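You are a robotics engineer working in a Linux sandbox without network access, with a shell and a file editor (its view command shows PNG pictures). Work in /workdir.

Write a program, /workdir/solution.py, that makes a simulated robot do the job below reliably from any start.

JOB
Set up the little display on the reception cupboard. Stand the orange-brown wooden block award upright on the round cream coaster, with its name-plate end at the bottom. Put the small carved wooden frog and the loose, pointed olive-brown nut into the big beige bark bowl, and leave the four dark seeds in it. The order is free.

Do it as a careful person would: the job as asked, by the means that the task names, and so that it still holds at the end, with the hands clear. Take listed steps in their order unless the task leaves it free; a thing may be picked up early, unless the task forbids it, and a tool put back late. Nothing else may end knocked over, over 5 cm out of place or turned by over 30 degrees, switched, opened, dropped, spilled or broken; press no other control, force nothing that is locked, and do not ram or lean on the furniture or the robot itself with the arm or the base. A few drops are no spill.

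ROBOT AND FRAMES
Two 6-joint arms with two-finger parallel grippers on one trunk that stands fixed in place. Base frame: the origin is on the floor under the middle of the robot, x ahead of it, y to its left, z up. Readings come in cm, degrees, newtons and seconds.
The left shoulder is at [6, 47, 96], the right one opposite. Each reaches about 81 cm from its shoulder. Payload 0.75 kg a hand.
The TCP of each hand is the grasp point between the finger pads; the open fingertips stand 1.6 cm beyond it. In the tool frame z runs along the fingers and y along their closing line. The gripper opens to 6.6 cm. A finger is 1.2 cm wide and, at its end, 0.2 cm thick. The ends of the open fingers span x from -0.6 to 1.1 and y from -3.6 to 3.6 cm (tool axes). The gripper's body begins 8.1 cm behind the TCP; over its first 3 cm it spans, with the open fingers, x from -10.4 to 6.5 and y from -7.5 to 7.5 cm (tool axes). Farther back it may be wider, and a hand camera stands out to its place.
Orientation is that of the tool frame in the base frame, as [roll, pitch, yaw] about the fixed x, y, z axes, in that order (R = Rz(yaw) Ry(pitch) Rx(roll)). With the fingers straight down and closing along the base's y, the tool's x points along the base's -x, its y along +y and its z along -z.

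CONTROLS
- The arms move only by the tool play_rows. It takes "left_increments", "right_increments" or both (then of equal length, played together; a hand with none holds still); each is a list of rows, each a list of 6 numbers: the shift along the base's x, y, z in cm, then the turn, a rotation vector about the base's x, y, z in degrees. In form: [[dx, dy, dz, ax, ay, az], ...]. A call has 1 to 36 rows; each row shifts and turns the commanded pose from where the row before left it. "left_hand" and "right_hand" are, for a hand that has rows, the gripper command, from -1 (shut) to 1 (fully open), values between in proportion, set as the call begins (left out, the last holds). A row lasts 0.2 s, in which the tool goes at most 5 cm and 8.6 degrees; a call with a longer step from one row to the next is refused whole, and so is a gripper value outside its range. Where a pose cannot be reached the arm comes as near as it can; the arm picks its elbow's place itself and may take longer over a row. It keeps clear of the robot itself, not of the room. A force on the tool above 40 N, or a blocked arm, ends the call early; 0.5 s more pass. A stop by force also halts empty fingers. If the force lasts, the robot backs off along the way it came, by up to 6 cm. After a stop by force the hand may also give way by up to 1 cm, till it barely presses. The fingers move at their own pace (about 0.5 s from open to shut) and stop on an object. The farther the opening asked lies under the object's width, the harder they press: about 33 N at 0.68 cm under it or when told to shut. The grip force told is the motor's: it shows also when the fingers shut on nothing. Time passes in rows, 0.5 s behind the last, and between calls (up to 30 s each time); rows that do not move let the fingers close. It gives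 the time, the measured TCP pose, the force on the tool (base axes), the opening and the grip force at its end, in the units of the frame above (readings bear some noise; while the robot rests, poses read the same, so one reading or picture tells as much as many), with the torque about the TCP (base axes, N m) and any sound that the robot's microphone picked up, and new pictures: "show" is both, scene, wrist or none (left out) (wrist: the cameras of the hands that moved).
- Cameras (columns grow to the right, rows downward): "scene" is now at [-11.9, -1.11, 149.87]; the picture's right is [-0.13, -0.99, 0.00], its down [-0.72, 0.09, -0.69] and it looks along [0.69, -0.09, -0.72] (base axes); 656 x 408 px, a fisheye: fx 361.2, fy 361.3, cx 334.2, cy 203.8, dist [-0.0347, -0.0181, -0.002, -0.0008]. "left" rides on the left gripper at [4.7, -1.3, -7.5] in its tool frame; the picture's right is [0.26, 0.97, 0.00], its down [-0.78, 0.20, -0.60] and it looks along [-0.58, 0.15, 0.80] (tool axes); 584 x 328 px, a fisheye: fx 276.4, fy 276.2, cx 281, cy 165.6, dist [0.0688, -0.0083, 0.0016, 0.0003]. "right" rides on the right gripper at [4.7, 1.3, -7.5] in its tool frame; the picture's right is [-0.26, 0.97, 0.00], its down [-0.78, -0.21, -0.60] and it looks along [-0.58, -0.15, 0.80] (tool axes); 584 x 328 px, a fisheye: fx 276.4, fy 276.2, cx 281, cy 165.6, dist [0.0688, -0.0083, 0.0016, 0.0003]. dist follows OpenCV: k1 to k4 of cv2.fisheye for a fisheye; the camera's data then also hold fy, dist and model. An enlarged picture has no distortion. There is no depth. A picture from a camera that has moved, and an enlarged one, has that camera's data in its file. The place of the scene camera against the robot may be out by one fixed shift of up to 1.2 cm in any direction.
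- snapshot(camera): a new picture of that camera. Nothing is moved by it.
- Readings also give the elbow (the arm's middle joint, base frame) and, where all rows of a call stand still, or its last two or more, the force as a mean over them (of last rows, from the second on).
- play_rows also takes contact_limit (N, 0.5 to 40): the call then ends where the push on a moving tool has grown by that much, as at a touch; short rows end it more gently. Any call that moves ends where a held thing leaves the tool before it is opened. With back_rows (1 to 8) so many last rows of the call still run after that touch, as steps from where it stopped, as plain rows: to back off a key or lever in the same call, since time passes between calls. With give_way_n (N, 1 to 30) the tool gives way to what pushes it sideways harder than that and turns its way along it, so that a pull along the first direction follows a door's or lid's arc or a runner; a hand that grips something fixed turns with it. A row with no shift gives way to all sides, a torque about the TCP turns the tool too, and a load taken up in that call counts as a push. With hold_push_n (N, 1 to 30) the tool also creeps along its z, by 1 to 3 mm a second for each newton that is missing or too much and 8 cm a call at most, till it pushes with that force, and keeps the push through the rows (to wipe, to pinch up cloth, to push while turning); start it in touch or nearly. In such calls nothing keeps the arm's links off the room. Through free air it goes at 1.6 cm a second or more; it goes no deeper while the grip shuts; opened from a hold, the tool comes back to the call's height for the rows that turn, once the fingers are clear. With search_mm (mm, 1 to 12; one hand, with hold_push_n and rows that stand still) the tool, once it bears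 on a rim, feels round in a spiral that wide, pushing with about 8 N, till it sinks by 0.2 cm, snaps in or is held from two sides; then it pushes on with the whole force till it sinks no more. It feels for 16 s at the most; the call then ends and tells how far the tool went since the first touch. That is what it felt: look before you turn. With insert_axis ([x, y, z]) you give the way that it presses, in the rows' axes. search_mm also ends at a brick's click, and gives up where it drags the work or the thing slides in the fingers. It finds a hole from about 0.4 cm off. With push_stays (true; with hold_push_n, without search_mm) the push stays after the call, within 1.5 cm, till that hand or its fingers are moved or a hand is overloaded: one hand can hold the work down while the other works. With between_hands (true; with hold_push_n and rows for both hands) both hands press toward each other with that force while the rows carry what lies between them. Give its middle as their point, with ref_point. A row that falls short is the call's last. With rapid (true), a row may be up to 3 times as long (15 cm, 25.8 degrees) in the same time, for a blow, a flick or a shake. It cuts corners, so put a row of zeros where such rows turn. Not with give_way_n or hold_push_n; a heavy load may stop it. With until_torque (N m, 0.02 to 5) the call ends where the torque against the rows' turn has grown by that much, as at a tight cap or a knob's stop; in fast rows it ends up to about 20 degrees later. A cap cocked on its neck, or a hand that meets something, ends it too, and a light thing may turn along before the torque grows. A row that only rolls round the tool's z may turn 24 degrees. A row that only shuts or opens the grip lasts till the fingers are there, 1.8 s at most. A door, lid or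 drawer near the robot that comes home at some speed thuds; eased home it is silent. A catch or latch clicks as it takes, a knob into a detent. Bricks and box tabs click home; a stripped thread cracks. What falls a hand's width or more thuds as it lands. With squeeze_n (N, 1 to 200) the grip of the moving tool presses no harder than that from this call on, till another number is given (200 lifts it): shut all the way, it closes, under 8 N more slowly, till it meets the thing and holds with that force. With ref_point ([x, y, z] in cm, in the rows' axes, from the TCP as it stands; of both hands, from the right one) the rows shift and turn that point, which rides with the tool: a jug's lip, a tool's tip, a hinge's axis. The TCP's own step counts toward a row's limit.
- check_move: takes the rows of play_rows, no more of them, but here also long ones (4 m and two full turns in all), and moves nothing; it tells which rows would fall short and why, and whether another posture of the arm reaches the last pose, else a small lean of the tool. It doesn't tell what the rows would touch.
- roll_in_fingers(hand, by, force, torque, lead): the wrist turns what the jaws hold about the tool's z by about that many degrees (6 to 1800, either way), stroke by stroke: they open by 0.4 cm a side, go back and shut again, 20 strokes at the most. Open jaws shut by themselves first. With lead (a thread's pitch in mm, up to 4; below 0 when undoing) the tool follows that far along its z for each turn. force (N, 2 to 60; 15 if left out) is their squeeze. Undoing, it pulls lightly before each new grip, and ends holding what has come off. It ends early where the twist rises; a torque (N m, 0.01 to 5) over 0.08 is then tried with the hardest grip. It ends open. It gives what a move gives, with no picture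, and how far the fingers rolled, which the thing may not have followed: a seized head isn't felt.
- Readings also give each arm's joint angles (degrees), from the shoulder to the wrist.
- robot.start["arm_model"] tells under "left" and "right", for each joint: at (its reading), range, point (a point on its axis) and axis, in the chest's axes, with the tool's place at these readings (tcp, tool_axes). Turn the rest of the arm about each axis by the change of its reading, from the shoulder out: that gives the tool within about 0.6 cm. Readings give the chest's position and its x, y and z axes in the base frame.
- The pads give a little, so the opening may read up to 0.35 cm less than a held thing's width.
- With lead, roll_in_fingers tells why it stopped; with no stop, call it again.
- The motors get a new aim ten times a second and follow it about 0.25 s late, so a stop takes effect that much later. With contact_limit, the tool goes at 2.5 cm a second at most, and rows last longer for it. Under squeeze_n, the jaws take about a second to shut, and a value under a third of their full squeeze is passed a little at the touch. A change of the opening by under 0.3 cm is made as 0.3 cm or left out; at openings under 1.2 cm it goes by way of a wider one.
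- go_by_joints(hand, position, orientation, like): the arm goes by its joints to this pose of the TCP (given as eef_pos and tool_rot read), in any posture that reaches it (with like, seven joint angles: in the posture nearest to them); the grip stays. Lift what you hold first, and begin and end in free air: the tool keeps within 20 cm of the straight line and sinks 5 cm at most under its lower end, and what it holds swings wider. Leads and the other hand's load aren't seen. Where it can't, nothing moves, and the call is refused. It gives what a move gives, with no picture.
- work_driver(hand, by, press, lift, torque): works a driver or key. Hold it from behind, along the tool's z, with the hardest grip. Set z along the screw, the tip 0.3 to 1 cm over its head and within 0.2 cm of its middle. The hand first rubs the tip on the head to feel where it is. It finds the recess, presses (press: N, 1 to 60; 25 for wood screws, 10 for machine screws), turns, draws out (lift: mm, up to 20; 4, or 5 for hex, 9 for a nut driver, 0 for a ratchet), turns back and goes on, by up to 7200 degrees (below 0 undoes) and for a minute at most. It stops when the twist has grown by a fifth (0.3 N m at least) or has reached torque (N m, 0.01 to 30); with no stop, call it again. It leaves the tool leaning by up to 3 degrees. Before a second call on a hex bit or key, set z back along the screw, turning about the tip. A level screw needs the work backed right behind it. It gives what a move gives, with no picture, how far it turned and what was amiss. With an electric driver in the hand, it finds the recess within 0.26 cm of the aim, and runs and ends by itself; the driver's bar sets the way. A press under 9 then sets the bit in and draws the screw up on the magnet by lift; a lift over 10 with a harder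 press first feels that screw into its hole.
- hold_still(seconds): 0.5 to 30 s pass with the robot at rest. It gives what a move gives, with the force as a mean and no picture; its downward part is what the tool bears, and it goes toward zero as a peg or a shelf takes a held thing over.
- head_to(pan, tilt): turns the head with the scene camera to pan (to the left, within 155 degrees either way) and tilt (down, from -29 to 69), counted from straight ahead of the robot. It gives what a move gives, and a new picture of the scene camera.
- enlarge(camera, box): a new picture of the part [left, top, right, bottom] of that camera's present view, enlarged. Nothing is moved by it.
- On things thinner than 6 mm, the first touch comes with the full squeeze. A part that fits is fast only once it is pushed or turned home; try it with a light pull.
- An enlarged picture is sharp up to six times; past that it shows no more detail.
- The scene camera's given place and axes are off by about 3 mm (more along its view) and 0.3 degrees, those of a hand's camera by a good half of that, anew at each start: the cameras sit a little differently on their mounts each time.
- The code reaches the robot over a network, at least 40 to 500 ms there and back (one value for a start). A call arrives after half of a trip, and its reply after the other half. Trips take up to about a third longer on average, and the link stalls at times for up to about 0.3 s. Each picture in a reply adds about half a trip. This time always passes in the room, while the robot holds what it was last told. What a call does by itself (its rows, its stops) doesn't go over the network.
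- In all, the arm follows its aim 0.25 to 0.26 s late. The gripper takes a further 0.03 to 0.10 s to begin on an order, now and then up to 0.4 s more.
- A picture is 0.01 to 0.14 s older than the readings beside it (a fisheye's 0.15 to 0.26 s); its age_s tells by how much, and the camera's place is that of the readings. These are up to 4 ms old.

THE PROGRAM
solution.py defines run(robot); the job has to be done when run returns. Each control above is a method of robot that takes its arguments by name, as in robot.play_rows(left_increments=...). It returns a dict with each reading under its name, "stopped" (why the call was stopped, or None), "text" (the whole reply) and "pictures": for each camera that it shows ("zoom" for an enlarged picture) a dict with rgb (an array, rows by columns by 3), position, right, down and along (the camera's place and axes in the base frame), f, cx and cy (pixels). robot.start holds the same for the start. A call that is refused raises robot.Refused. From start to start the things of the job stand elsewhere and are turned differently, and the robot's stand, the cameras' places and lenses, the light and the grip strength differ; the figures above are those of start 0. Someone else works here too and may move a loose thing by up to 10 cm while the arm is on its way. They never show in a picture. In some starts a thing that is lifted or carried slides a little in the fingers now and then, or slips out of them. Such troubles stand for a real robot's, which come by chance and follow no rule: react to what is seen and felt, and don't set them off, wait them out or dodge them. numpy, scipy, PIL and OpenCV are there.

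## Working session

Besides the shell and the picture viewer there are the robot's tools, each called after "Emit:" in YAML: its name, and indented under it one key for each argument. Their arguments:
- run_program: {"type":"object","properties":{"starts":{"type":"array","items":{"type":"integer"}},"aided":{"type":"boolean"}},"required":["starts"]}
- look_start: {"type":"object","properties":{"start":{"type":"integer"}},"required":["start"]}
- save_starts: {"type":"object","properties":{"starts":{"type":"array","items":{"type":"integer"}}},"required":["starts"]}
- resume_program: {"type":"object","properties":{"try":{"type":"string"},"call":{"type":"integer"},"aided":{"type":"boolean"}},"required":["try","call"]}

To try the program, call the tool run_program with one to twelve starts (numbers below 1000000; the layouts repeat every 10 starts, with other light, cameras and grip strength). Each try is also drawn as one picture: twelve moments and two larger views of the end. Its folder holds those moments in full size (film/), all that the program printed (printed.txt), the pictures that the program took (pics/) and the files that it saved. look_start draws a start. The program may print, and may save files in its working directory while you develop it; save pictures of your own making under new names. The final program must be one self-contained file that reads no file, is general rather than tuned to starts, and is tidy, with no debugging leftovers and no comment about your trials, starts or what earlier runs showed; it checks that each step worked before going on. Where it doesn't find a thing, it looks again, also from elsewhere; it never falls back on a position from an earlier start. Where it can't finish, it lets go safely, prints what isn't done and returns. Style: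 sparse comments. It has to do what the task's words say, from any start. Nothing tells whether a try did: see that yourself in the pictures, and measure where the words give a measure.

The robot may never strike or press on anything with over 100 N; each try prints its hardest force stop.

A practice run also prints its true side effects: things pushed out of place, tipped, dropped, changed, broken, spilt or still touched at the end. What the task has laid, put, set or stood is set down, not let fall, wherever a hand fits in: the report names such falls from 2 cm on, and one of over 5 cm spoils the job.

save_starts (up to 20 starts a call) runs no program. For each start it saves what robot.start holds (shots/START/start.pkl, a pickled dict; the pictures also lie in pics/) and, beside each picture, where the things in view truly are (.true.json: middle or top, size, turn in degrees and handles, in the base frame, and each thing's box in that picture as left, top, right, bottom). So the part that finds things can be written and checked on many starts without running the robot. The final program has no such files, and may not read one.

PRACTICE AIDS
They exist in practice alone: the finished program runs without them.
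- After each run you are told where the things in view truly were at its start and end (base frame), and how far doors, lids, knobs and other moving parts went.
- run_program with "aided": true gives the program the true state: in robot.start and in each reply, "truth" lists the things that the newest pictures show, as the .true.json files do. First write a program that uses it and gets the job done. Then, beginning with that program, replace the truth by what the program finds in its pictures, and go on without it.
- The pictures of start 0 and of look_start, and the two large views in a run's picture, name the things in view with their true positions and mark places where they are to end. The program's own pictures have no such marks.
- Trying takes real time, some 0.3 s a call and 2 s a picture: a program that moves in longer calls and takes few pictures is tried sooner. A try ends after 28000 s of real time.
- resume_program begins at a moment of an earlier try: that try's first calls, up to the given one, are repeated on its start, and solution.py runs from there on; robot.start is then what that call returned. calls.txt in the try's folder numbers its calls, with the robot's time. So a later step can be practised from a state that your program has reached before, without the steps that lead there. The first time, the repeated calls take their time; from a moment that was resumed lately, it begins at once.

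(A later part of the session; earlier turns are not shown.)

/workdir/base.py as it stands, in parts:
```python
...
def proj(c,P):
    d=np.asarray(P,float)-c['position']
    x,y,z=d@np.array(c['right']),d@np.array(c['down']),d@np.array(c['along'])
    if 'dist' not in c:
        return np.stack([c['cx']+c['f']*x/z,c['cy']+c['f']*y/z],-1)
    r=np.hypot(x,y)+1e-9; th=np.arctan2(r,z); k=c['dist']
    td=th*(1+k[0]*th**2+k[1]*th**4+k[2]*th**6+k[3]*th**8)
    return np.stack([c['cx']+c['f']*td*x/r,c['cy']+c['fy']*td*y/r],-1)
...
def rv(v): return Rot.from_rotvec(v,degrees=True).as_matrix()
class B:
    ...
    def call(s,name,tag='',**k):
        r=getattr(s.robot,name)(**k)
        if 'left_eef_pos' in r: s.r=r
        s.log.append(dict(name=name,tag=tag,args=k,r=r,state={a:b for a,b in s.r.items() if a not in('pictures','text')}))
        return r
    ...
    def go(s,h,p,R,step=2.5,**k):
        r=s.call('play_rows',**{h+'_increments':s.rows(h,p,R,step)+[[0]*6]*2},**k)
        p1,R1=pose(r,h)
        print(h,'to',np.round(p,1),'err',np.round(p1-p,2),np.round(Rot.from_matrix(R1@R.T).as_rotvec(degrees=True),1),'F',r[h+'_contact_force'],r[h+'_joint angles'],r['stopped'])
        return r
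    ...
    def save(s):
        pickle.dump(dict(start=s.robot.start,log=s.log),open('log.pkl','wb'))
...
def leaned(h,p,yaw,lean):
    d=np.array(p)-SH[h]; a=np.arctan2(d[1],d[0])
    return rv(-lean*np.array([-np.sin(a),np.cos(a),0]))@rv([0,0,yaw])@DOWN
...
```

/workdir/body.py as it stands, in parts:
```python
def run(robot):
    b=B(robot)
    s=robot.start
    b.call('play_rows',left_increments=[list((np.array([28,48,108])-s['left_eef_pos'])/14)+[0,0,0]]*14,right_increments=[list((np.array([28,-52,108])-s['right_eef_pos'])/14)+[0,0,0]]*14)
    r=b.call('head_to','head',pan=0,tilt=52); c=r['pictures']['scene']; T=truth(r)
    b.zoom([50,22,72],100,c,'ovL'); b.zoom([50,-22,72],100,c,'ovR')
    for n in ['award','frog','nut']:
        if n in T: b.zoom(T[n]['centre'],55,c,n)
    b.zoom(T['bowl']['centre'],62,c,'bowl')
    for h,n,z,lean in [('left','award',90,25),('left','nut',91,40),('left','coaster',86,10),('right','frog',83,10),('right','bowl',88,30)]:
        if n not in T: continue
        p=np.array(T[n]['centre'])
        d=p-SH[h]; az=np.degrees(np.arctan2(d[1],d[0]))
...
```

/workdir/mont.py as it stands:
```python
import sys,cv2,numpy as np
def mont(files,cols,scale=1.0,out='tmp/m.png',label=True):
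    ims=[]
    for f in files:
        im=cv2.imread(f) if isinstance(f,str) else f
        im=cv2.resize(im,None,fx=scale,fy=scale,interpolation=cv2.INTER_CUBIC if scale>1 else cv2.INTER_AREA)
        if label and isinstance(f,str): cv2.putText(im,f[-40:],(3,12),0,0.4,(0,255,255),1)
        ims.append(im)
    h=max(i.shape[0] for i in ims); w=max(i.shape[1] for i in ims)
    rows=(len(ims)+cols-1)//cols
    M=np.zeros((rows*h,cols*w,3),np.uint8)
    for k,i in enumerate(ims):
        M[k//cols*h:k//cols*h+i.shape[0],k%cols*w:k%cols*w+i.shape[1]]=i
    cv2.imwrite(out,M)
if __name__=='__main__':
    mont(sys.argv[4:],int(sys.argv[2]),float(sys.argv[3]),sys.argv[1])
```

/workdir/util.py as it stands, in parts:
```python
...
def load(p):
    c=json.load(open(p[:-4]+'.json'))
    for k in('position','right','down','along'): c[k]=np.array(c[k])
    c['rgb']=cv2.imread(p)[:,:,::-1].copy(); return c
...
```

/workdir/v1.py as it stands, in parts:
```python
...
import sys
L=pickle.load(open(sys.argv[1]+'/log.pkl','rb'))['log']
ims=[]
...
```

Emit:
run_program:
  starts: [11,12,13,14,15,16,17,18,19]
  aided: true

```text
start 11: the program ran to its end; ended at 36 s after 31 calls; force stops 0; side effects: none; picture: runs/006_start11/film.png
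truly, at the start (base frame, cm): gum block award middle [42.1, -0.8, 76.2], turned -147.0 degrees; coaster middle [38.5, 20.4, 70.2], turned -169.0 degrees; wooden frog middle [44.4, -34.9, 72.5], turned -135.0 degrees; paperbark bowl middle [53.6, -17.3, 73.9], turned -135.0 degrees; bunya nut middle [44.0, 29.6, 71.2], turned 107.0 degrees; black bean seed middle [50.5, -14.1, 72.5], turned 75.0 degrees; black bean seed middle [50.5, -20.5, 72.5], turned -135.0 degrees; black bean seed middle [56.8, -14.2, 72.5], turned 5.0 degrees; black bean seed middle [56.8, -20.5, 72.5], turned -65.0 degrees
truly, at the end (base frame, cm): gum block award middle [42.1, -0.8, 76.2], turned -147.0 degrees; coaster middle [38.5, 20.4, 70.2], turned -169.0 degrees; wooden frog middle [44.4, -34.9, 72.5], turned -135.0 degrees; paperbark bowl middle [53.6, -17.3, 73.9], turned -135.0 degrees; bunya nut middle [44.0, 29.6, 71.2], turned 107.0 degrees; black bean seed middle [50.5, -20.5, 72.5], turned -135.0 degrees; black bean seed middle [50.5, -14.1, 72.5], turned 75.0 degrees; black bean seed middle [56.8, -20.5, 72.5], turned -65.0 degrees; black bean seed middle [56.8, -14.2, 72.5], turned 5.0 degrees; screen standby key middle [66.6, -44.4, 81.8], slid to -0.0 (shut 0.0, open 0.3); document folder middle [56.4, -50.6, 70.6], turned -87.0 degrees; screen next key middle [67.1, -49.4, 81.8], slid to -0.0 (shut 0.0, open 0.3); business card middle [60.2, 40.0, 70.1], turned -85.0 degrees
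truly, parts that move: screen standby key slides from 0 (shut) to 3 (open) mm: -0 at the start, -0 to -0 on the way, -0 at the end; screen next key slides from 0 (shut) to 3 (open) mm: -0 at the start, -0 to -0 on the way, -0 at the end

start 12: the program ran to its end; ended at 34 s after 31 calls; force stops 0; side effects: none; picture: runs/006_start12/film.png
truly, at the start (base frame, cm): gum block award middle [42.9, 4.0, 76.2], turned 2.0 degrees; coaster middle [44.1, 26.7, 70.2], turned -21.0 degrees; wooden frog middle [44.4, -34.9, 72.5], turned -135.0 degrees; paperbark bowl middle [53.6, -17.3, 73.9], turned -135.0 degrees; bunya nut middle [55.7, 22.4, 71.2], turned 50.0 degrees; black bean seed middle [50.5, -14.1, 72.5], turned 75.0 degrees; black bean seed middle [50.4, -20.5, 72.5], turned -135.0 degrees; black bean seed middle [56.8, -14.2, 72.5], turned 5.0 degrees; black bean seed middle [56.8, -20.5, 72.5], turned -65.0 degrees
truly, at the end (base frame, cm): gum block award middle [42.9, 4.0, 76.2], turned 2.0 degrees; coaster middle [44.1, 26.7, 70.2], turned -21.0 degrees; wooden frog middle [44.4, -34.9, 72.5], turned -135.0 degrees; paperbark bowl middle [53.6, -17.3, 73.9], turned -135.0 degrees; bunya nut middle [55.7, 22.4, 71.2], turned 50.0 degrees; black bean seed middle [50.4, -20.5, 72.5], turned -135.0 degrees; black bean seed middle [50.5, -14.1, 72.5], turned 75.0 degrees; black bean seed middle [56.8, -20.5, 72.5], turned -65.0 degrees; black bean seed middle [56.8, -14.2, 72.5], turned 5.0 degrees; screen standby key middle [66.6, -44.4, 81.8], slid to -0.0 (shut 0.0, open 0.3); document folder middle [56.4, -50.6, 70.6], turned -87.0 degrees; screen next key middle [67.1, -49.4, 81.8], slid to -0.0 (shut 0.0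, open 0.3); business card middle [60.2, 40.0, 70.1], turned -85.0 degrees
truly, parts that move: screen standby key slides from 0 (shut) to 3 (open) mm: -0 at the start, -0 to -0 on the way, -0 at the end; screen next key slides from 0 (shut) to 3 (open) mm: -0 at the start, -0 to -0 on the way, -0 at the end

start 13: the program ran to its end; ended at 34 s after 31 calls; force stops 0; side effects: none; picture: runs/006_start13/film.png
truly, at the start (base frame, cm): gum block award middle [42.5, -2.2, 76.2], turned 29.0 degrees; coaster middle [45.9, 26.7, 70.2], turned -127.0 degrees; wooden frog middle [41.7, -31.3, 72.5], turned -94.0 degrees; paperbark bowl middle [53.6, -17.3, 73.9], turned -135.0 degrees; bunya nut middle [48.9, 11.3, 71.2], turned -77.0 degrees; black bean seed middle [50.5, -14.1, 72.5], turned 75.0 degrees; black bean seed middle [50.5, -20.5, 72.5], turned -135.0 degrees; black bean seed middle [56.8, -14.2, 72.5], turned 5.0 degrees; black bean seed middle [56.8, -20.5, 72.5], turned -65.0 degrees
truly, at the end (base frame, cm): gum block award middle [42.5, -2.2, 76.2], turned 29.0 degrees; coaster middle [45.9, 26.7, 70.2], turned -127.0 degrees; wooden frog middle [41.7, -31.3, 72.5], turned -94.0 degrees; paperbark bowl middle [53.6, -17.3, 73.9], turned -135.0 degrees; bunya nut middle [48.9, 11.3, 71.2], turned -77.0 degrees; black bean seed middle [50.5, -20.5, 72.5], turned -135.0 degrees; black bean seed middle [50.5, -14.1, 72.5], turned 75.0 degrees; black bean seed middle [56.8, -20.5, 72.5], turned -65.0 degrees; black bean seed middle [56.8, -14.2, 72.5], turned 5.0 degrees; screen standby key middle [66.6, -44.4, 81.8], slid to -0.0 (shut 0.0, open 0.3); document folder middle [56.4, -50.6, 70.6], turned -87.0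 degrees; screen next key middle [67.1, -49.4, 81.8], slid to -0.0 (shut 0.0, open 0.3); business card middle [60.2, 40.0, 70.1], turned -85.0 degrees
truly, parts that move: screen standby key slides from 0 (shut) to 3 (open) mm: -0 at the start, -0 to -0 on the way, -0 at the end; screen next key slides from 0 (shut) to 3 (open) mm: -0 at the start, -0 to -0 on the way, -0 at the end

start 14: the program ran to its end; ended at 36 s after 31 calls; force stops 0; side effects: none; picture: runs/006_start14/film.png
truly, at the start (base frame, cm): gum block award middle [43.1, -0.8, 76.2], turned 93.0 degrees; coaster middle [43.2, 23.1, 70.2], turned -65.0 degrees; wooden frog middle [44.4, -34.9, 72.5], turned -135.0 degrees; paperbark bowl middle [53.6, -17.3, 73.9], turned -135.0 degrees; bunya nut middle [49.9, 14.2, 71.2], turned -57.0 degrees; black bean seed middle [50.4, -20.5, 72.5], turned -135.0 degrees; black bean seed middle [50.5, -14.1, 72.5], turned 75.0 degrees; black bean seed middle [56.8, -20.5, 72.5], turned -65.0 degrees; black bean seed middle [56.8, -14.2, 72.5], turned 5.0 degrees; screen standby key middle [66.6, -44.4, 81.8], slid to -0.0 (shut 0.0, open 0.3)
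truly, at the end (base frame, cm): gum block award middle [43.1, -0.8, 76.2], turned 93.0 degrees; coaster middle [43.2, 23.1, 70.2], turned -65.0 degrees; wooden frog middle [44.4, -34.9, 72.5], turned -135.0 degrees; paperbark bowl middle [53.6, -17.3, 73.9], turned -135.0 degrees; bunya nut middle [49.9, 14.2, 71.2], turned -57.0 degrees; black bean seed middle [50.4, -20.5, 72.5], turned -135.0 degrees; black bean seed middle [50.5, -14.1, 72.5], turned 75.0 degrees; black bean seed middle [56.8, -20.5, 72.5], turned -65.0 degrees; black bean seed middle [56.8, -14.2, 72.5], turned 5.0 degrees; screen standby key middle [66.6, -44.4, 81.8], slid to -0.0 (shut 0.0, open 0.3); document folder middle [56.4, -50.6, 70.6], turned -87.0 degrees; screen next key middle [67.1, -49.4, 81.8], slid to -0.0 (shut 0.0, open 0.3); business card middle [60.2, 40.0, 70.1], turned -85.0 degrees
truly, parts that move: screen standby key slides from 0 (shut) to 3 (open) mm: -0 at the start, -0 to -0 on the way, -0 at the end; screen next key slides from 0 (shut) to 3 (open) mm: -0 at the start, -0 to -0 on the way, -0 at the end

start 15: the program ran to its end; ended at 34 s after 31 calls; force stops 0; side effects: none; picture: runs/006_start15/film.png
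truly, at the start (base frame, cm): gum block award middle [46.3, 3.2, 76.2], turned 117.0 degrees; coaster middle [47.5, 23.5, 70.2], turned -159.0 degrees; wooden frog middle [44.0, -30.1, 72.5], turned -44.0 degrees; paperbark bowl middle [57.2, -20.9, 73.9], turned -135.0 degrees; bunya nut middle [53.6, 6.8, 71.2], turned -100.0 degrees; black bean seed middle [54.0, -17.7, 72.5], turned 75.0 degrees; black bean seed middle [54.0, -24.1, 72.5], turned -135.0 degrees; black bean seed middle [60.4, -17.7, 72.5], turned 5.0 degrees; black bean seed middle [60.4, -24.1, 72.5], turned -65.0 degrees
truly, at the end (base frame, cm): gum block award middle [46.3, 3.2, 76.2], turned 117.0 degrees; coaster middle [47.5, 23.5, 70.2], turned -159.0 degrees; wooden frog middle [44.0, -30.1, 72.5], turned -44.0 degrees; paperbark bowl middle [57.2, -20.9, 73.9], turned -135.0 degrees; bunya nut middle [53.6, 6.8, 71.2], turned -100.0 degrees; black bean seed middle [54.0, -24.1, 72.5], turned -135.0 degrees; black bean seed middle [54.0, -17.7, 72.5], turned 75.0 degrees; black bean seed middle [60.4, -24.1, 72.5], turned -65.0 degrees; black bean seed middle [60.4, -17.7, 72.5], turned 5.0 degrees; screen standby key middle [70.1, -48.0, 81.8], slid to -0.0 (shut 0.0, open 0.3); document folder middle [59.9, -54.1, 70.6], turned -87.0 degrees; screen next key middle [70.7, -52.9, 81.8], slid to -0.0 (shut 0.0, open 0.3)
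truly, parts that move: screen standby key slides from 0 (shut) to 3 (open) mm: -0 at the start, -0 to -0 on the way, -0 at the end; screen next key slides from 0 (shut) to 3 (open) mm: -0 at the start, -0 to -0 on the way, -0 at the end

start 16: the program ran to its end; ended at 50 s after 31 calls; force stops 0; side effects: none; picture: runs/006_start16/film.png
truly, at the start (base frame, cm): gum block award middle [37.8, 2.3, 76.2], turned 52.0 degrees; coaster middle [40.0, 21.2, 70.2], turned -132.0 degrees; wooden frog middle [44.4, -34.9, 72.5], turned -135.0 degrees; paperbark bowl middle [53.6, -17.3, 73.9], turned -135.0 degrees; bunya nut middle [51.5, 9.2, 71.2], turned 21.0 degrees; black bean seed middle [50.5, -14.1, 72.5], turned 75.0 degrees; black bean seed middle [50.4, -20.5, 72.5], turned -135.0 degrees
truly, at the end (base frame, cm): gum block award middle [37.8, 2.3, 76.2], turned 52.0 degrees; coaster middle [40.0, 21.2, 70.2], turned -132.0 degrees; wooden frog middle [44.4, -34.9, 72.5], turned -135.0 degrees; paperbark bowl middle [53.6, -17.3, 73.9], turned -135.0 degrees; bunya nut middle [51.5, 9.2, 71.2], turned 21.0 degrees; black bean seed middle [50.4, -20.5, 72.5], turned -135.0 degrees; black bean seed middle [50.5, -14.1, 72.5], turned 75.0 degrees; black bean seed middle [56.8, -20.5, 72.5], turned -65.0 degrees; black bean seed middle [56.8, -14.2, 72.5], turned 5.0 degrees; screen standby key middle [66.6, -44.4, 81.8], slid to -0.0 (shut 0.0, open 0.3); document folder middle [56.4, -50.6, 70.6], turned -87.0 degrees; screen next key middle [67.1, -49.4, 81.8], slid to -0.0 (shut 0.0, open 0.3); business card middle [60.2, 40.0, 70.1], turned -85.0 degrees
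truly, parts that move: screen standby key slides from 0 (shut) to 3 (open) mm: -0 at the start, -0 to -0 on the way, -0 at the end; screen next key slides from 0 (shut) to 3 (open) mm: -0 at the start, -0 to -0 on the way, -0 at the end

start 17: the program ran to its end; ended at 36 s after 31 calls; force stops 0; side effects: none; picture: runs/006_start17/film.png
truly, at the start (base frame, cm): gum block award middle [44.2, 6.2, 76.2], turned 65.0 degrees; coaster middle [39.5, 13.9, 70.2], turned -52.0 degrees; wooden frog middle [41.6, -33.3, 72.5], turned 36.0 degrees; paperbark bowl middle [53.6, -17.3, 73.9], turned -135.0 degrees; bunya nut middle [55.6, 7.0, 71.2], turned 11.0 degrees; black bean seed middle [50.5, -20.5, 72.5], turned -135.0 degrees; black bean seed middle [50.5, -14.1, 72.5], turned 75.0 degrees; black bean seed middle [56.8, -20.5, 72.5], turned -65.0 degrees; black bean seed middle [56.8, -14.2, 72.5], turned 5.0 degrees; screen standby key middle [66.6, -44.4, 81.8], slid to -0.0 (shut 0.0, open 0.3)
truly, at the end (base frame, cm): gum block award middle [44.2, 6.2, 76.2], turned 65.0 degrees; coaster middle [39.5, 13.9, 70.2], turned -52.0 degrees; wooden frog middle [41.6, -33.3, 72.5], turned 36.0 degrees; paperbark bowl middle [53.6, -17.3, 73.9], turned -135.0 degrees; bunya nut middle [55.6, 7.0, 71.2], turned 11.0 degrees; black bean seed middle [50.5, -20.5, 72.5], turned -135.0 degrees; black bean seed middle [50.5, -14.1, 72.5], turned 75.0 degrees; black bean seed middle [56.8, -20.5, 72.5], turned -65.0 degrees; black bean seed middle [56.8, -14.2, 72.5], turned 5.0 degrees; screen standby key middle [66.6, -44.4, 81.8], slid to -0.0 (shut 0.0, open 0.3); document folder middle [56.4, -50.6, 70.6], turned -87.0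 degrees; screen next key middle [67.1, -49.4, 81.8], slid to -0.0 (shut 0.0, open 0.3); business card middle [60.2, 40.0, 70.1], turned -85.0 degrees
truly, parts that move: screen standby key slides from 0 (shut) to 3 (open) mm: -0 at the start, -0 to -0 on the way, -0 at the end; screen next key slides from 0 (shut) to 3 (open) mm: -0 at the start, -0 to -0 on the way, -0 at the end

start 18: the program ran to its end; ended at 45 s after 31 calls; force stops 0; side effects: none; picture: runs/006_start18/film.png
truly, at the start (base frame, cm): gum block award middle [47.9, 5.1, 76.2], turned 55.0 degrees; coaster middle [45.5, 19.9, 70.2], turned -93.0 degrees; wooden frog middle [47.9, -38.5, 72.5], turned -135.0 degrees; paperbark bowl middle [57.2, -20.9, 73.9], turned -135.0 degrees; bunya nut middle [58.0, 9.9, 71.2], turned -70.0 degrees; black bean seed middle [54.0, -17.7, 72.5], turned 75.0 degrees; black bean seed middle [54.0, -24.1, 72.5], turned -135.0 degrees
truly, at the end (base frame, cm): gum block award middle [47.9, 5.1, 76.2], turned 55.0 degrees; coaster middle [45.5, 19.9, 70.2], turned -93.0 degrees; wooden frog middle [47.9, -38.5, 72.5], turned -135.0 degrees; paperbark bowl middle [57.2, -20.9, 73.9], turned -135.0 degrees; bunya nut middle [58.0, 9.9, 71.2], turned -70.0 degrees; black bean seed middle [54.0, -24.1, 72.5], turned -135.0 degrees; black bean seed middle [54.0, -17.7, 72.5], turned 75.0 degrees; black bean seed middle [60.4, -24.1, 72.5], turned -65.0 degrees; black bean seed middle [60.4, -17.7, 72.5], turned 5.0 degrees; screen standby key middle [70.1, -48.0, 81.8], slid to -0.0 (shut 0.0, open 0.3); document folder middle [59.9, -54.1, 70.6], turned -87.0 degrees; screen next key middle [70.7, -52.9, 81.8],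 slid to -0.0 (shut 0.0, open 0.3)
truly, parts that move: screen standby key slides from 0 (shut) to 3 (open) mm: -0 at the start, -0 to -0 on the way, -0 at the end; screen next key slides from 0 (shut) to 3 (open) mm: -0 at the start, -0 to -0 on the way, -0 at the end

start 19: the program ran to its end; ended at 34 s after 31 calls; force stops 0; side effects: none; picture: runs/006_start19/film.png
truly, at the start (base frame, cm): gum block award middle [48.7, 8.0, 76.2], turned -6.0 degrees; coaster middle [44.8, 28.9, 70.2], turned 13.0 degrees; wooden frog middle [51.5, -34.9, 72.5], turned -135.0 degrees; paperbark bowl middle [60.7, -17.3, 73.9], turned -135.0 degrees; bunya nut middle [60.8, 11.8, 71.2], turned 27.0 degrees
truly, at the end (base frame, cm): gum block award middle [48.7, 8.0, 76.2], turned -6.0 degrees; coaster middle [44.8, 28.9, 70.2], turned 13.0 degrees; wooden frog middle [51.5, -34.9, 72.5], turned -135.0 degrees; paperbark bowl middle [60.7, -17.3, 73.9], turned -135.0 degrees; bunya nut middle [60.8, 11.8, 71.2], turned 27.0 degrees; black bean seed middle [57.5, -20.5, 72.5], turned -135.0 degrees; black bean seed middle [57.5, -14.1, 72.5], turned 75.0 degrees; black bean seed middle [63.9, -20.5, 72.5], turned -65.0 degrees; black bean seed middle [63.9, -14.2, 72.5], turned 5.0 degrees; screen standby key middle [73.7, -44.4, 81.8], slid to -0.0 (shut 0.0, open 0.3); document folder middle [63.5, -50.6, 70.6], turned -87.0 degrees; screen next key middle [74.2, -49.4, 81.8], slid to -0.0 (shut 0.0, open 0.3)
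truly, parts that move: screen standby key slides from 0 (shut) to 3 (open) mm: -0 at the start, -0 to -0 on the way, -0 at the end; screen next key slides from 0 (shut) to 3 (open) mm: -0 at the start, -0 to -0 on the way, -0 at the end
```

```bash
cd /workdir; cat > data.py <<'E'
from util import *
import glob
RUNS=['runs/005_start10']+[f'runs/006_start{i}' for i in range(11,20)]
def logs():
    for r in RUNS:
        L=pickle.load(open(r+'/log.pkl','rb'))['log']
        T={}
        for e in L:
            for t in e['r'].get('truth',[]):
                k=t['name'].split()[-1]
                if k=='seed':
                    T.setdefault('seeds',[])
                    if all(np.hypot(*np.subtract(t['centre'],s['centre'])[:2])>1 for s in T['seeds']): T['seeds'].append(t)
                else: T[k]=t
        P={e['tag']:list(e['r']['pictures'].values())[0] for e in L if e['tag'] and e['r']['pictures']}
        S={e['tag']:e['state'] for e in L if e['tag']}
        yield r,T,P,S
E
python3 - <<'E'
from data import *
ims=[];ims2=[]
for r,T,P,S in logs():
    if r[-1] in '013579':
        ims.append(cv2.resize(P['frog']['rgb'][208:448,208:448,::-1],None,fx=2,fy=2,interpolation=cv2.INTER_CUBIC))
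    if r[-1] in '1357':
        ims2.append(P['hand_frog']['rgb'][:,:,::-1])
        
mont(ims,3,1,'tmp/a.png'); mont(ims2,2,1.3,'tmp/b.png')
E
```

```text
(no output)
```

View /workdir/tmp/a.png

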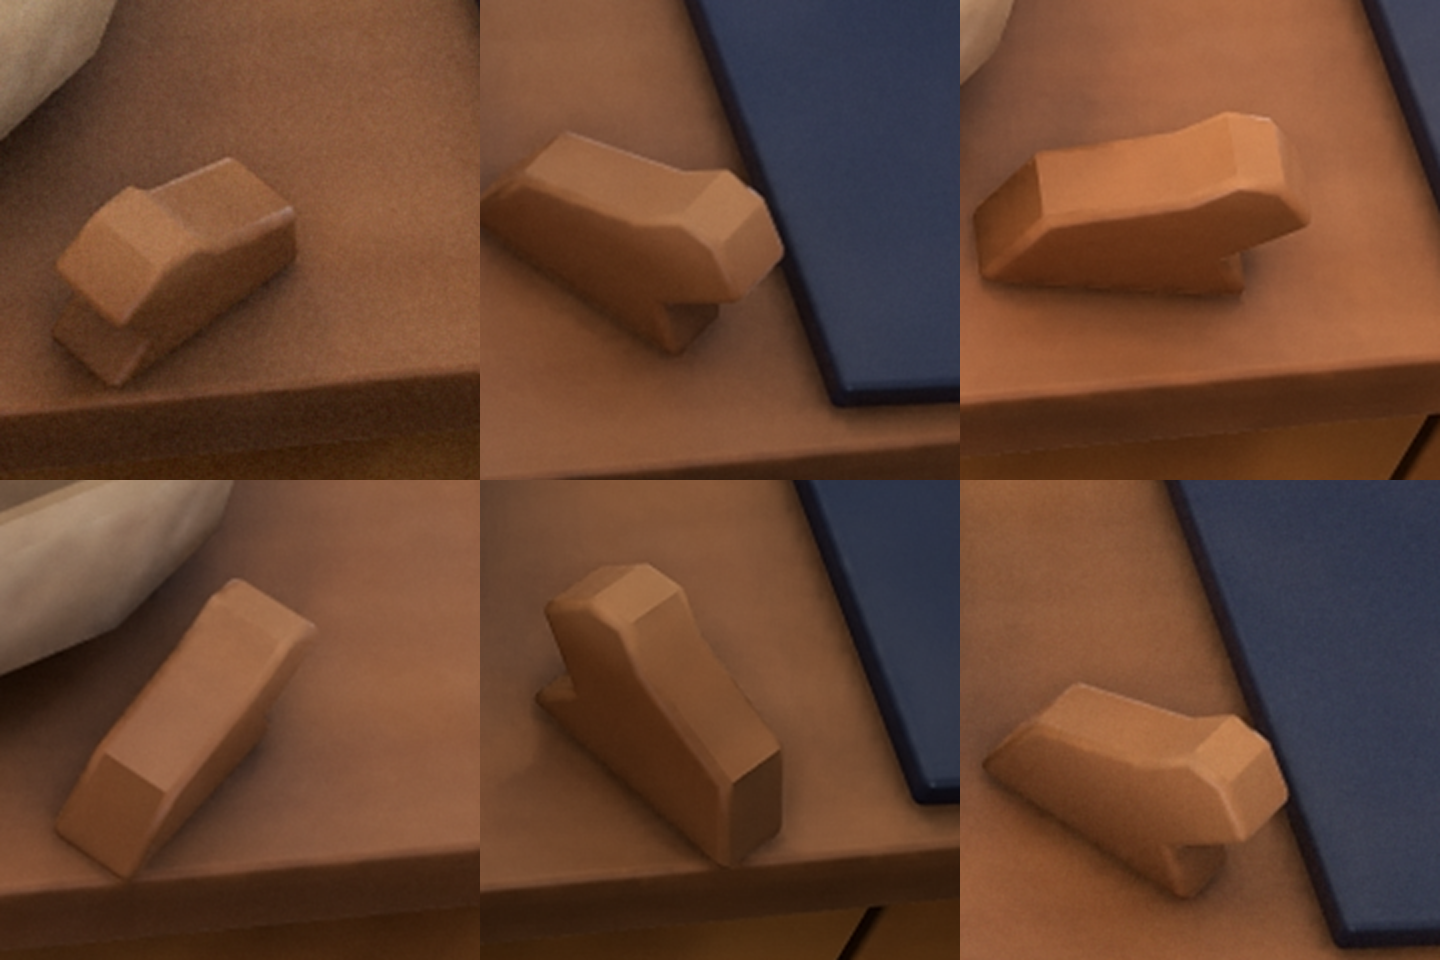

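View /workdir/tmp/b.png

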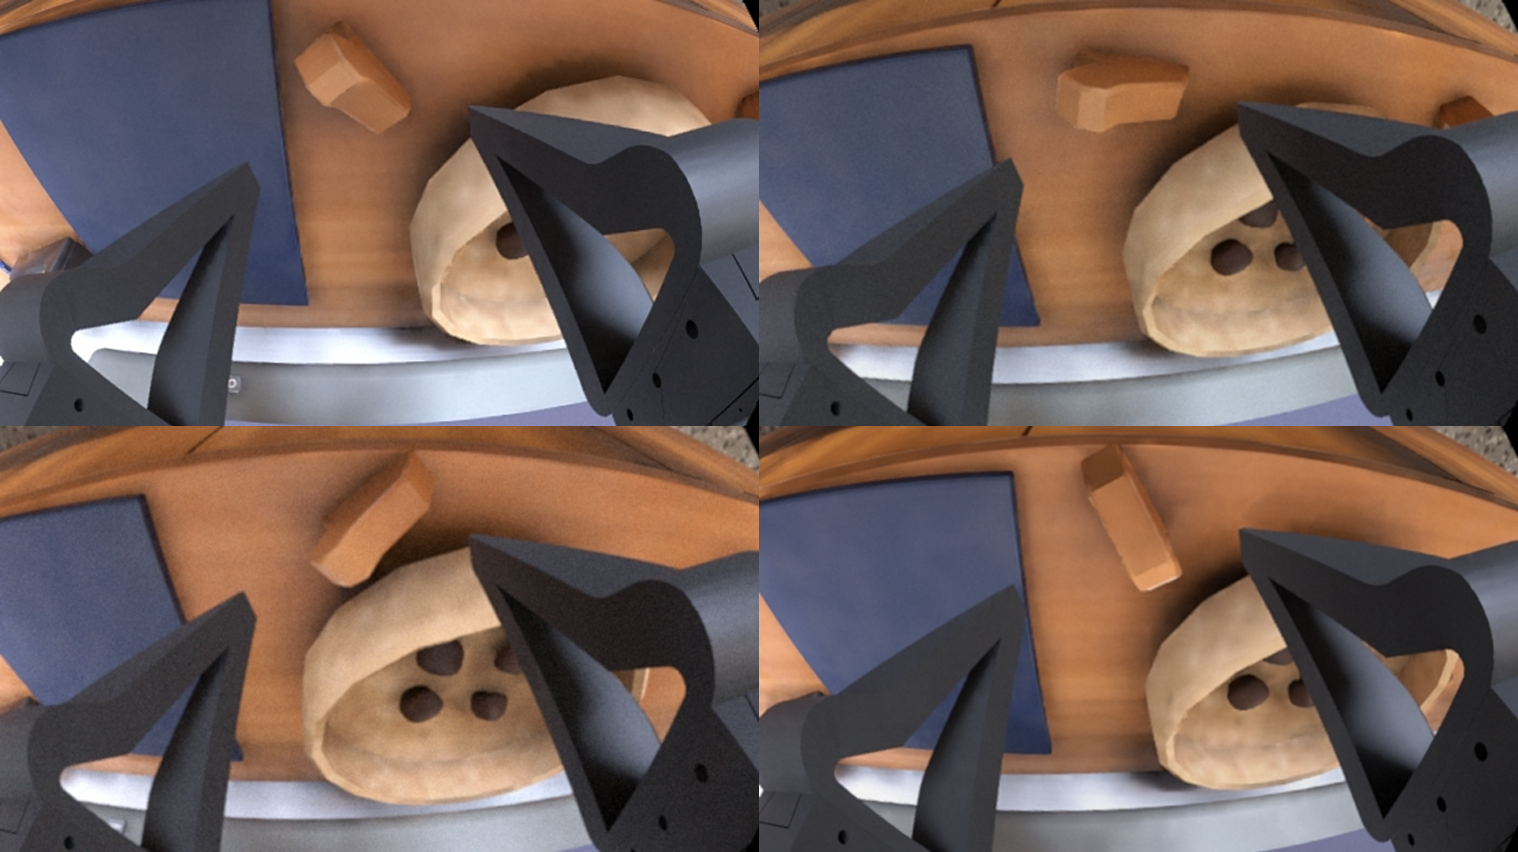

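```bash
cd /workdir; python3 - <<'E'
from data import *
D=list(logs())
def plane(c,o,a,b,ra,rb,s):
    B_,A=np.meshgrid(np.arange(rb[1],rb[0],-1/s),np.arange(ra[0],ra[1],1/s),indexing='ij')
    uv=proj(c,o+A[...,None]*a+B_[...,None]*b).astype(np.float32)
    im=cv2.remap(c['rgb'][:,:,::-1],uv[...,0],uv[...,1],cv2.INTER_CUBIC); im=np.clip(im*1.3,0,255).astype(np.uint8)
    for v in range(ra[0],ra[1]): cv2.line(im,((v-ra[0])*s,0),((v-ra[0])*s,999),(0,160,0),1); cv2.putText(im,str(v),((v-ra[0])*s,10),0,.4,(0,255,255))
    for v in range(rb[0],rb[1]): cv2.line(im,(0,(rb[1]-v)*s),(999,(rb[1]-v)*s),(0,160,0),1); cv2.putText(im,str(v),(2,(rb[1]-v)*s),0,.4,(0,255,255))
    return im
ims=[]
for i in (3,1):
    r,T,P,S=D[i]; t=T['frog']; R=rv([0,0,t['yaw']])
    o=np.array(t['centre'][:2]+[70])-1.2*R[:,1]
    ims.append(plane(P['frog'],o,R[:,0],R[:,2],(-5,5),(-2,7),50))
for i in (3,4,2,0):
    r,T,P,S=D[i]; t=T['nut']; R=rv([0,0,t['yaw']])
    ims.append(plane(P['nut'],np.array(t['centre']),R[:,1],-R[:,0],(-5,5),(-4,4),50))
mont(ims,3,1,'tmp/a.png')
r,T,P,S=D[1]; t=T['bowl']
ims=[plane(P['bowl'],np.array(t['centre'][:2]+[z]),np.array([0,-1,0]),np.array([1,0,0]),(-15,15),(-15,15),22) for z in (77.7,71.2)]
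mont(ims,2,1,'tmp/b.png')
E
```

```text
(no output)
```

View /workdir/tmp/a.png

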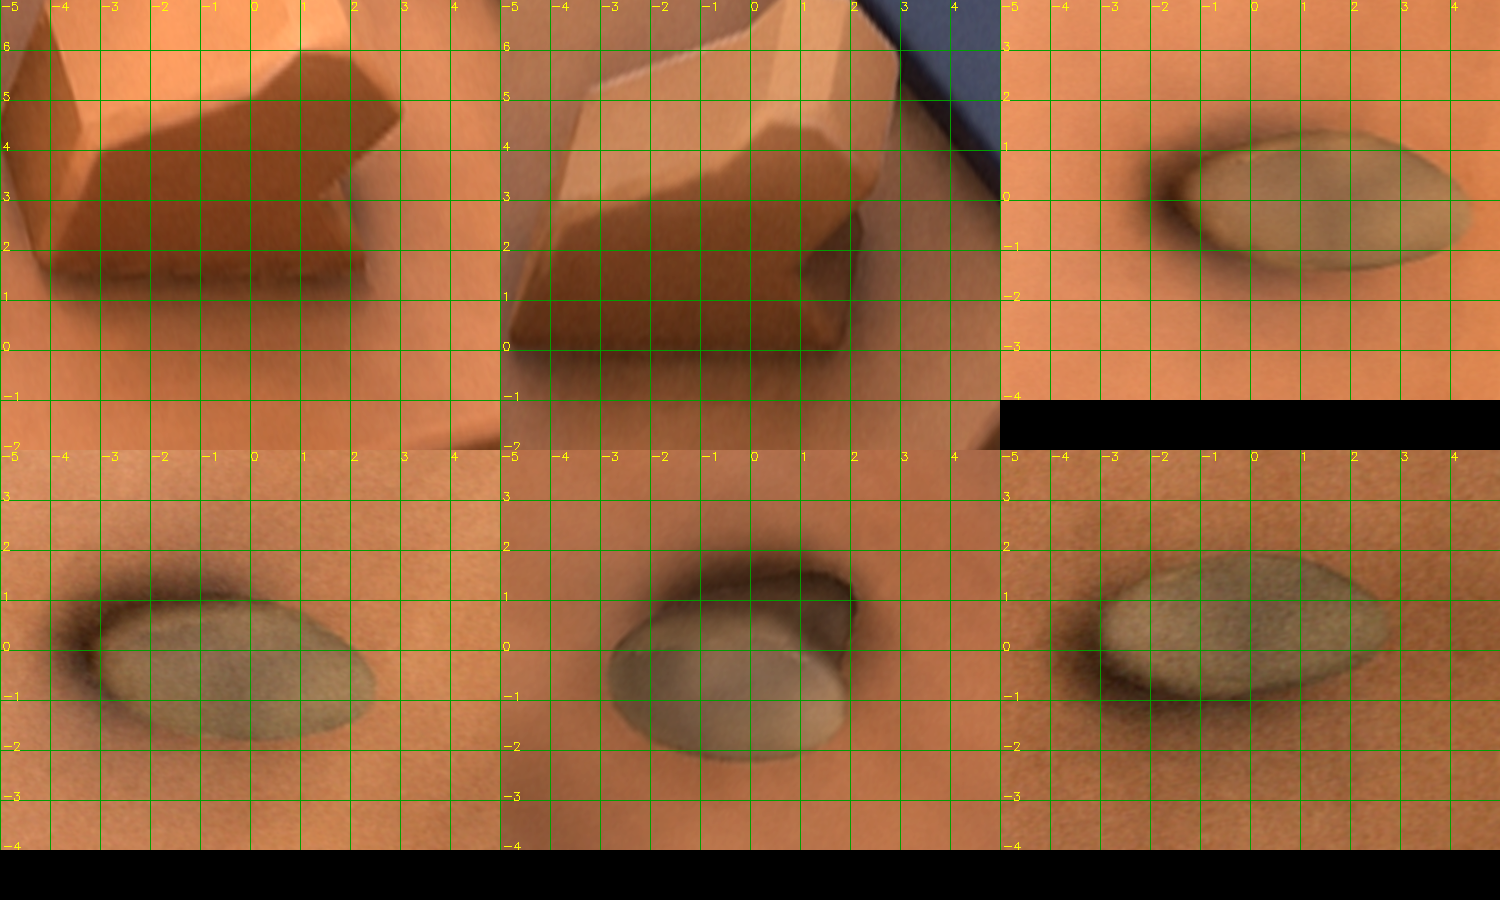

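View /workdir/tmp/b.png

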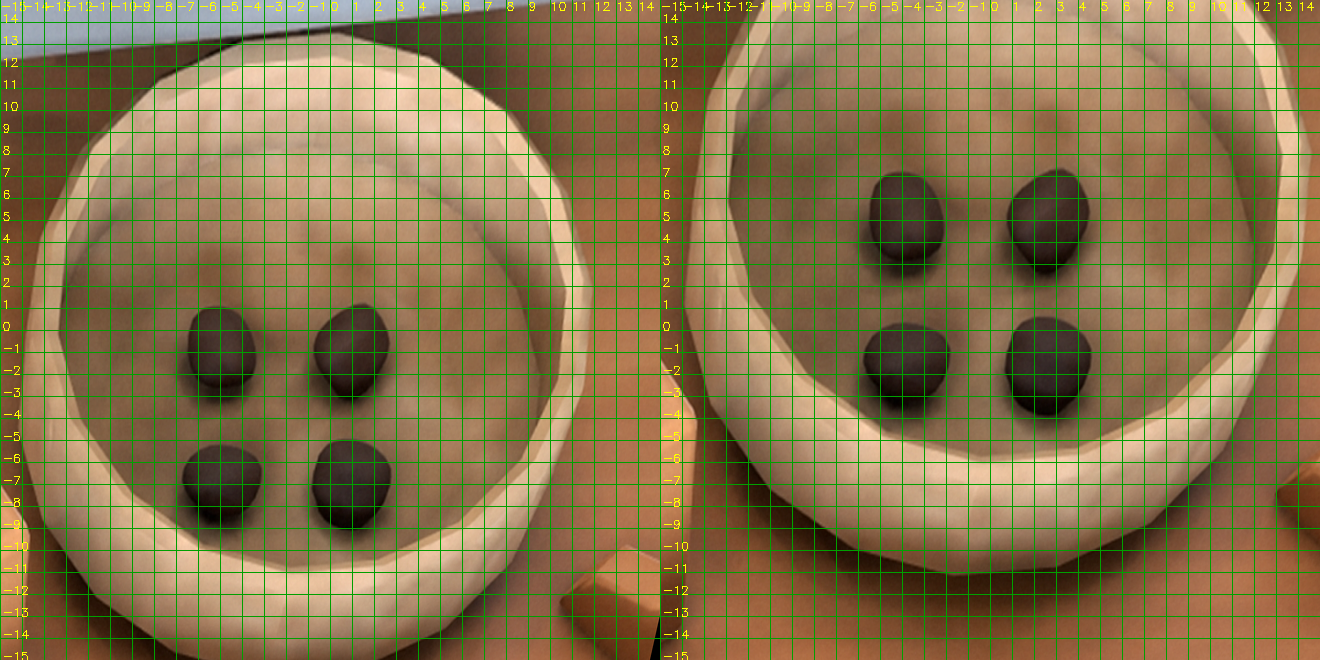

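```bash
cd /workdir; cat > body.py <<'E'
def run(robot):
    b=B(robot); h='left'
    def show(t): print(t,b.r[h+'_eef_pos'],b.r[h+'_tool_rot'],b.r[h+'_contact_force'],b.r['clock'],b.r['stopped'])
    P=np.array([44,14,90.]); R=leaned(h,P,-40,15)
    b.go(h,P,R); b.go(h,P-[0,0,8],R)
    for ax,sg in ((2,1),(2,-1),(1,1),(1,-1),(0,1),(0,-1)):
        for i in range(4):
            d=[0]*6; d[ax]=0.25*sg
            b.call('play_rows',left_increments=[d]); show((ax,sg))
    for i in range(3): b.go(h,P-[0,0,13],R)
    for lim in (2,3,5):
        r=b.call('play_rows',left_increments=[[0,0,-0.3,0,0,0]]*22,contact_limit=lim); show(('touch',lim))
        if lim==2: print(r['text'][:400])
        b.call('play_rows',left_increments=[[0]*6]*2); show('rest')
        if b.r['left_eef_pos'][2]<72.3:
            for i in range(2): b.call('play_rows',left_increments=[[0,0,-0.3,0,0,0]]); show('press')
        b.go(h,P-[0,0,11],R); b.go(h,P-[0,0,13],R)
    for g in (0.5,0,-0.5,-1,1):
        r=b.call('play_rows',left_increments=[[0]*6]*3,left_hand=g); print(g,r['left_gripper_width'],r['left_finger_force'],r['clock'])
    b.save()
E
cat > dev.py <<'E'
import builtins
_f=open('out.txt','w')
def print(*a): builtins.print(*a,file=_f,flush=True)
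E
cat dev.py base.py body.py > solution.py
```

```text
(no output)
```

Emit:
run_program:
  starts: [2]
  aided: true

```text
start 2: the program ran to its end; ended at 51 s after 46 calls; force stops 0; side effects: none; picture: runs/007_start2/film.png
truly, at the start (base frame, cm): gum block award middle [42.9, 4.0, 76.2], turned 2.0 degrees; coaster middle [44.1, 26.7, 70.2], turned -21.0 degrees; wooden frog middle [44.4, -34.9, 72.5], turned -135.0 degrees; paperbark bowl middle [53.6, -17.3, 73.9], turned -135.0 degrees; bunya nut middle [55.7, 22.4, 71.2], turned 50.0 degrees; black bean seed middle [50.5, -14.1, 72.5], turned 75.0 degrees; black bean seed middle [50.4, -20.5, 72.5], turned -135.0 degrees; black bean seed middle [56.8, -14.2, 72.5], turned 5.0 degrees; black bean seed middle [56.8, -20.5, 72.5], turned -65.0 degrees
truly, at the end (base frame, cm): gum block award middle [42.9, 4.0, 76.2], turned 2.0 degrees; coaster middle [44.1, 26.7, 70.2], turned -21.0 degrees; wooden frog middle [44.4, -34.9, 72.5], turned -135.0 degrees; paperbark bowl middle [53.6, -17.3, 73.9], turned -135.0 degrees; bunya nut middle [55.7, 22.4, 71.2], turned 50.0 degrees; black bean seed middle [50.5, -14.1, 72.5], turned 75.0 degrees; black bean seed middle [50.4, -20.5, 72.5], turned -135.0 degrees; business card middle [60.2, 40.0, 70.1], turned -85.0 degrees; black bean seed middle [56.8, -14.2, 72.5], turned 5.0 degrees; black bean seed middle [56.8, -20.5, 72.5], turned -65.0 degrees
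truly, parts that move: map cupboard door turns from 0 (shut) to 100 (open) degrees: 0 at the start, 0 to 0 on the way, 0 at the end
```

```bash
cd /workdir; cut -c1-260 runs/007_start2/out.txt
```

```text
left to [44. 14. 90.] err [-0.12  0.12  0.6 ] [-0.8  0.5 -0.2] F [2.0, -3.6, 6.3] [40.6, 23.0, 0.0, 89.3, 1.3, 52.6, -0.2] None
left to [44. 14. 82.] err [0.12 0.04 0.04] [-0.  0. -0.] F [4.1, -1.2, 5.6] [40.8, 31.3, 0.0, 93.7, 0.1, 40.1, 0.7] None
(2, 1) [44.1, 14.06, 82.02] [-179.7, 14.9, 140.0] [3.8, -2.0, 2.7] 5.2 None
(2, 1) [44.07, 14.08, 82.01] [-179.7, 14.8, 140.0] [5.5, -4.1, 0.9] 6.0 None
(2, 1) [43.93, 14.17, 81.97] [-179.7, 14.3, 140.0] [1.8, 1.3, -1.1] 6.8 None
(2, 1) [43.84, 14.24, 81.95] [-179.8, 14.0, 140.0] [0.1, -0.4, -1.3] 7.6 None
(2, -1) [43.8, 14.22, 81.95] [-179.8, 14.0, 140.0] [5.9, -4.5, 1.2] 8.5 None
(2, -1) [43.86, 14.14, 81.97] [-179.8, 14.3, 140.0] [4.2, -3.0, 2.3] 9.3 None
(2, -1) [43.95, 14.08, 81.98] [-179.8, 14.6, 140.0] [3.8, -3.4, 4.2] 10.1 None
(2, -1) [43.97, 14.07, 81.93] [-179.8, 14.8, 140.0] [4.1, -2.7, 5.4] 10.9 None
(1, 1) [43.89, 14.17, 81.82] [-179.8, 14.7, 140.0] [3.9, -3.1, 4.5] 11.7 None
(1, 1) [43.92, 14.48, 81.65] [-179.8, 14.5, 140.0] [4.3, -5.7, 2.5] 12.5 None
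(1, 1) [43.84, 14.72, 81.44] [-179.8, 14.3, 140.0] [5.8, -6.0, 2.1] 13.3 None
(1, 1) [43.78, 15.07, 81.18] [-179.8, 14.0, 140.0] [7.6, -7.6, 0.5] 14.2 None
(1, -1) [43.78, 15.07, 81.17] [-179.8, 13.9, 140.0] [1.0, -0.9, 0.3] 15.0 None
(1, -1) [43.71, 14.93, 81.18] [-179.8, 14.0, 140.1] [-9.4, 9.0, -0.3] 15.8 None
(1, -1) [43.65, 14.75, 81.25] [-179.7, 14.1, 140.1] [-10.5, 10.1, 0.2] 16.6 None
(1, -1) [43.62, 14.41, 81.48] [-179.7, 14.3, 140.0] [-11.3, 10.0, 1.0] 17.4 None
(0, 1) [43.79, 14.25, 81.65] [-179.7, 14.5, 140.0] [-12.8, 9.8, 2.4] 18.2 None
(0, 1) [44.13, 14.26, 81.73] [-179.8, 14.5, 140.0] [-13.9, 9.8, 1.4] 19.0 None
(0, 1) [44.32, 14.2, 81.66] [-179.8, 14.5, 140.0] [-13.4, 10.5, 2.5] 19.9 None
(0, 1) [44.58, 14.29, 81.63] [-179.8, 14.5, 140.0] [-13.1, 11.0, 2.3] 20.7 None
(0, -1) [44.58, 14.29, 81.62] [-179.8, 14.5, 140.0] [-3.3, 4.3, 1.8] 21.5 None
(0, -1) [44.43, 14.23, 81.53] [-179.8, 14.3, 140.0] [7.5, -4.7, 1.7] 22.3 None
(0, -1) [44.15, 14.24, 81.34] [-179.8, 14.1, 140.0] [8.2, -6.4, 1.5] 23.1 None
(0, -1) [43.83, 14.29, 81.06] [-179.8, 13.8, 140.0] [8.8, -6.5, -0.5] 23.9 None
left to [44. 14. 77.] err [ 0.16 -0.24  1.11] [-0.9 -1.1  0.1] F [3.3, -2.6, 6.1] [41.1, 35.6, 0.0, 95.3, -0.3, 32.7, 1.4] None
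left to [44. 14. 77.] err [-0.26  0.06 -0.24] [ 0.   0.1 -0.3] F [-2.4, 1.8, 5.3] [41.0, 37.1, 0.0, 95.4, 0.3, 32.6, 0.5] None
left to [44. 14. 77.] err [-0.17  0.17 -0.26] [ 0.1  0.2 -0.2] F [-11.8, 10.3, 3.7] [40.9, 37.2, 0.0, 95.3, 0.3, 32.8, 0.4] None
('touch', 2) [43.63, 14.33, 76.02] [-179.6, 13.9, 139.9] [-6.0, 4.4, -2.3] 29.5 stopped in row 4 (left hand): the force on the tool changed by as much as was asked; the commanded pose now lies on the row's line, as far along as the tool got
clock: 29.5
left_eef_pos: [43.63, 14.33, 76.02]
left_tool_rot: [-179.6, 13.9, 139.9]
left_contact_force: [-6.0, 4.4, -2.3]
left_wrist_torque: [-0.2, -0.33, -0.09]
left_gripper_width: 6.61
left_finger_force: 0.1
left_joint angles: [40.9, 38.1, 0.0, 95.2, 0.3, 32.9, 0.4]
left_elbow: [23.49, 31.81, 116.0]
right_eef_pos: [38.76, -15.64, 98.39]
right_tool_rot: [-179.4, -0.6, -180.0]
right_contact_force
rest [43.64, 14.36, 76.02] [-179.6, 13.9, 139.9] [-7.2, 5.3, -1.0] 30.5 None
left to [44. 14. 79.] err [-0.21  0.3  -1.18] [1.1 1.3 0.1] F [-0.3, 1.5, -9.5] [40.9, 36.2, 0.0, 94.1, -0.1, 36.4, 1.1] None
left to [44. 14. 77.] err [ 0.56 -0.42  1.07] [-0.9 -1.1  0.2] F [9.2, -8.0, -2.9] [41.0, 36.2, 0.0, 94.1, -0.2, 33.3, 1.2] None
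('touch', 3) [44.7, 13.43, 78.13] [-179.8, 17.1, 140.2] [1.1, -0.4, -0.9] 34.8 stopped in row 4 (left hand): the force on the tool changed by as much as was asked; the commanded pose now lies on the row's line, as far along as the tool got
rest [44.7, 13.43, 78.13] [-179.8, 17.1, 140.2] [6.3, -4.6, -0.3] 35.8 None
left to [44. 14. 79.] err [-0.33  0.23 -1.08] [0.8 1.  0.1] F [11.6, -10.1, -7.3] [41.0, 35.9, 0.0, 94.7, 0.0, 35.8, 1.0] None
left to [44. 14. 77.] err [ 0.18 -0.12  1.  ] [-0.7 -0.6 -0.1] F [8.1, -7.7, -1.5] [40.9, 35.8, 0.0, 95.0, 0.3, 33.2, 0.6] None
('touch', 5) [44.34, 13.75, 77.79] [-179.6, 16.6, 140.0] [6.5, -5.0, -2.6] 40.2 stopped in row 5 (left hand): the force on the tool changed by as much as was asked; the commanded pose now lies on the row's line, as far along as the tool got
rest [44.21, 13.92, 77.73] [-179.7, 16.0, 140.0] [1.6, -0.3, -3.5] 41.3 None
left to [44. 14. 79.] err [-0.55  0.39 -1.17] [ 1.3  1.3 -0.1] F [-1.1, 3.6, -8.7] [41.1, 35.8, 0.0, 95.0, -0.2, 36.1, 1.0] None
left to [44. 14. 77.] err [ 0.16 -0.35  1.16] [-0.9 -0.7 -0.1] F [-2.6, 2.0, 0.1] [41.1, 35.8, 0.0, 94.8, 0.4, 33.5, 0.6] None
0.5 4.99 0.1 45.3
0 3.31 0.1 46.7
-0.5 1.71 0.0 48.1
-1 0.0 25.9 49.5
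1 6.61 0.1 51.1
```

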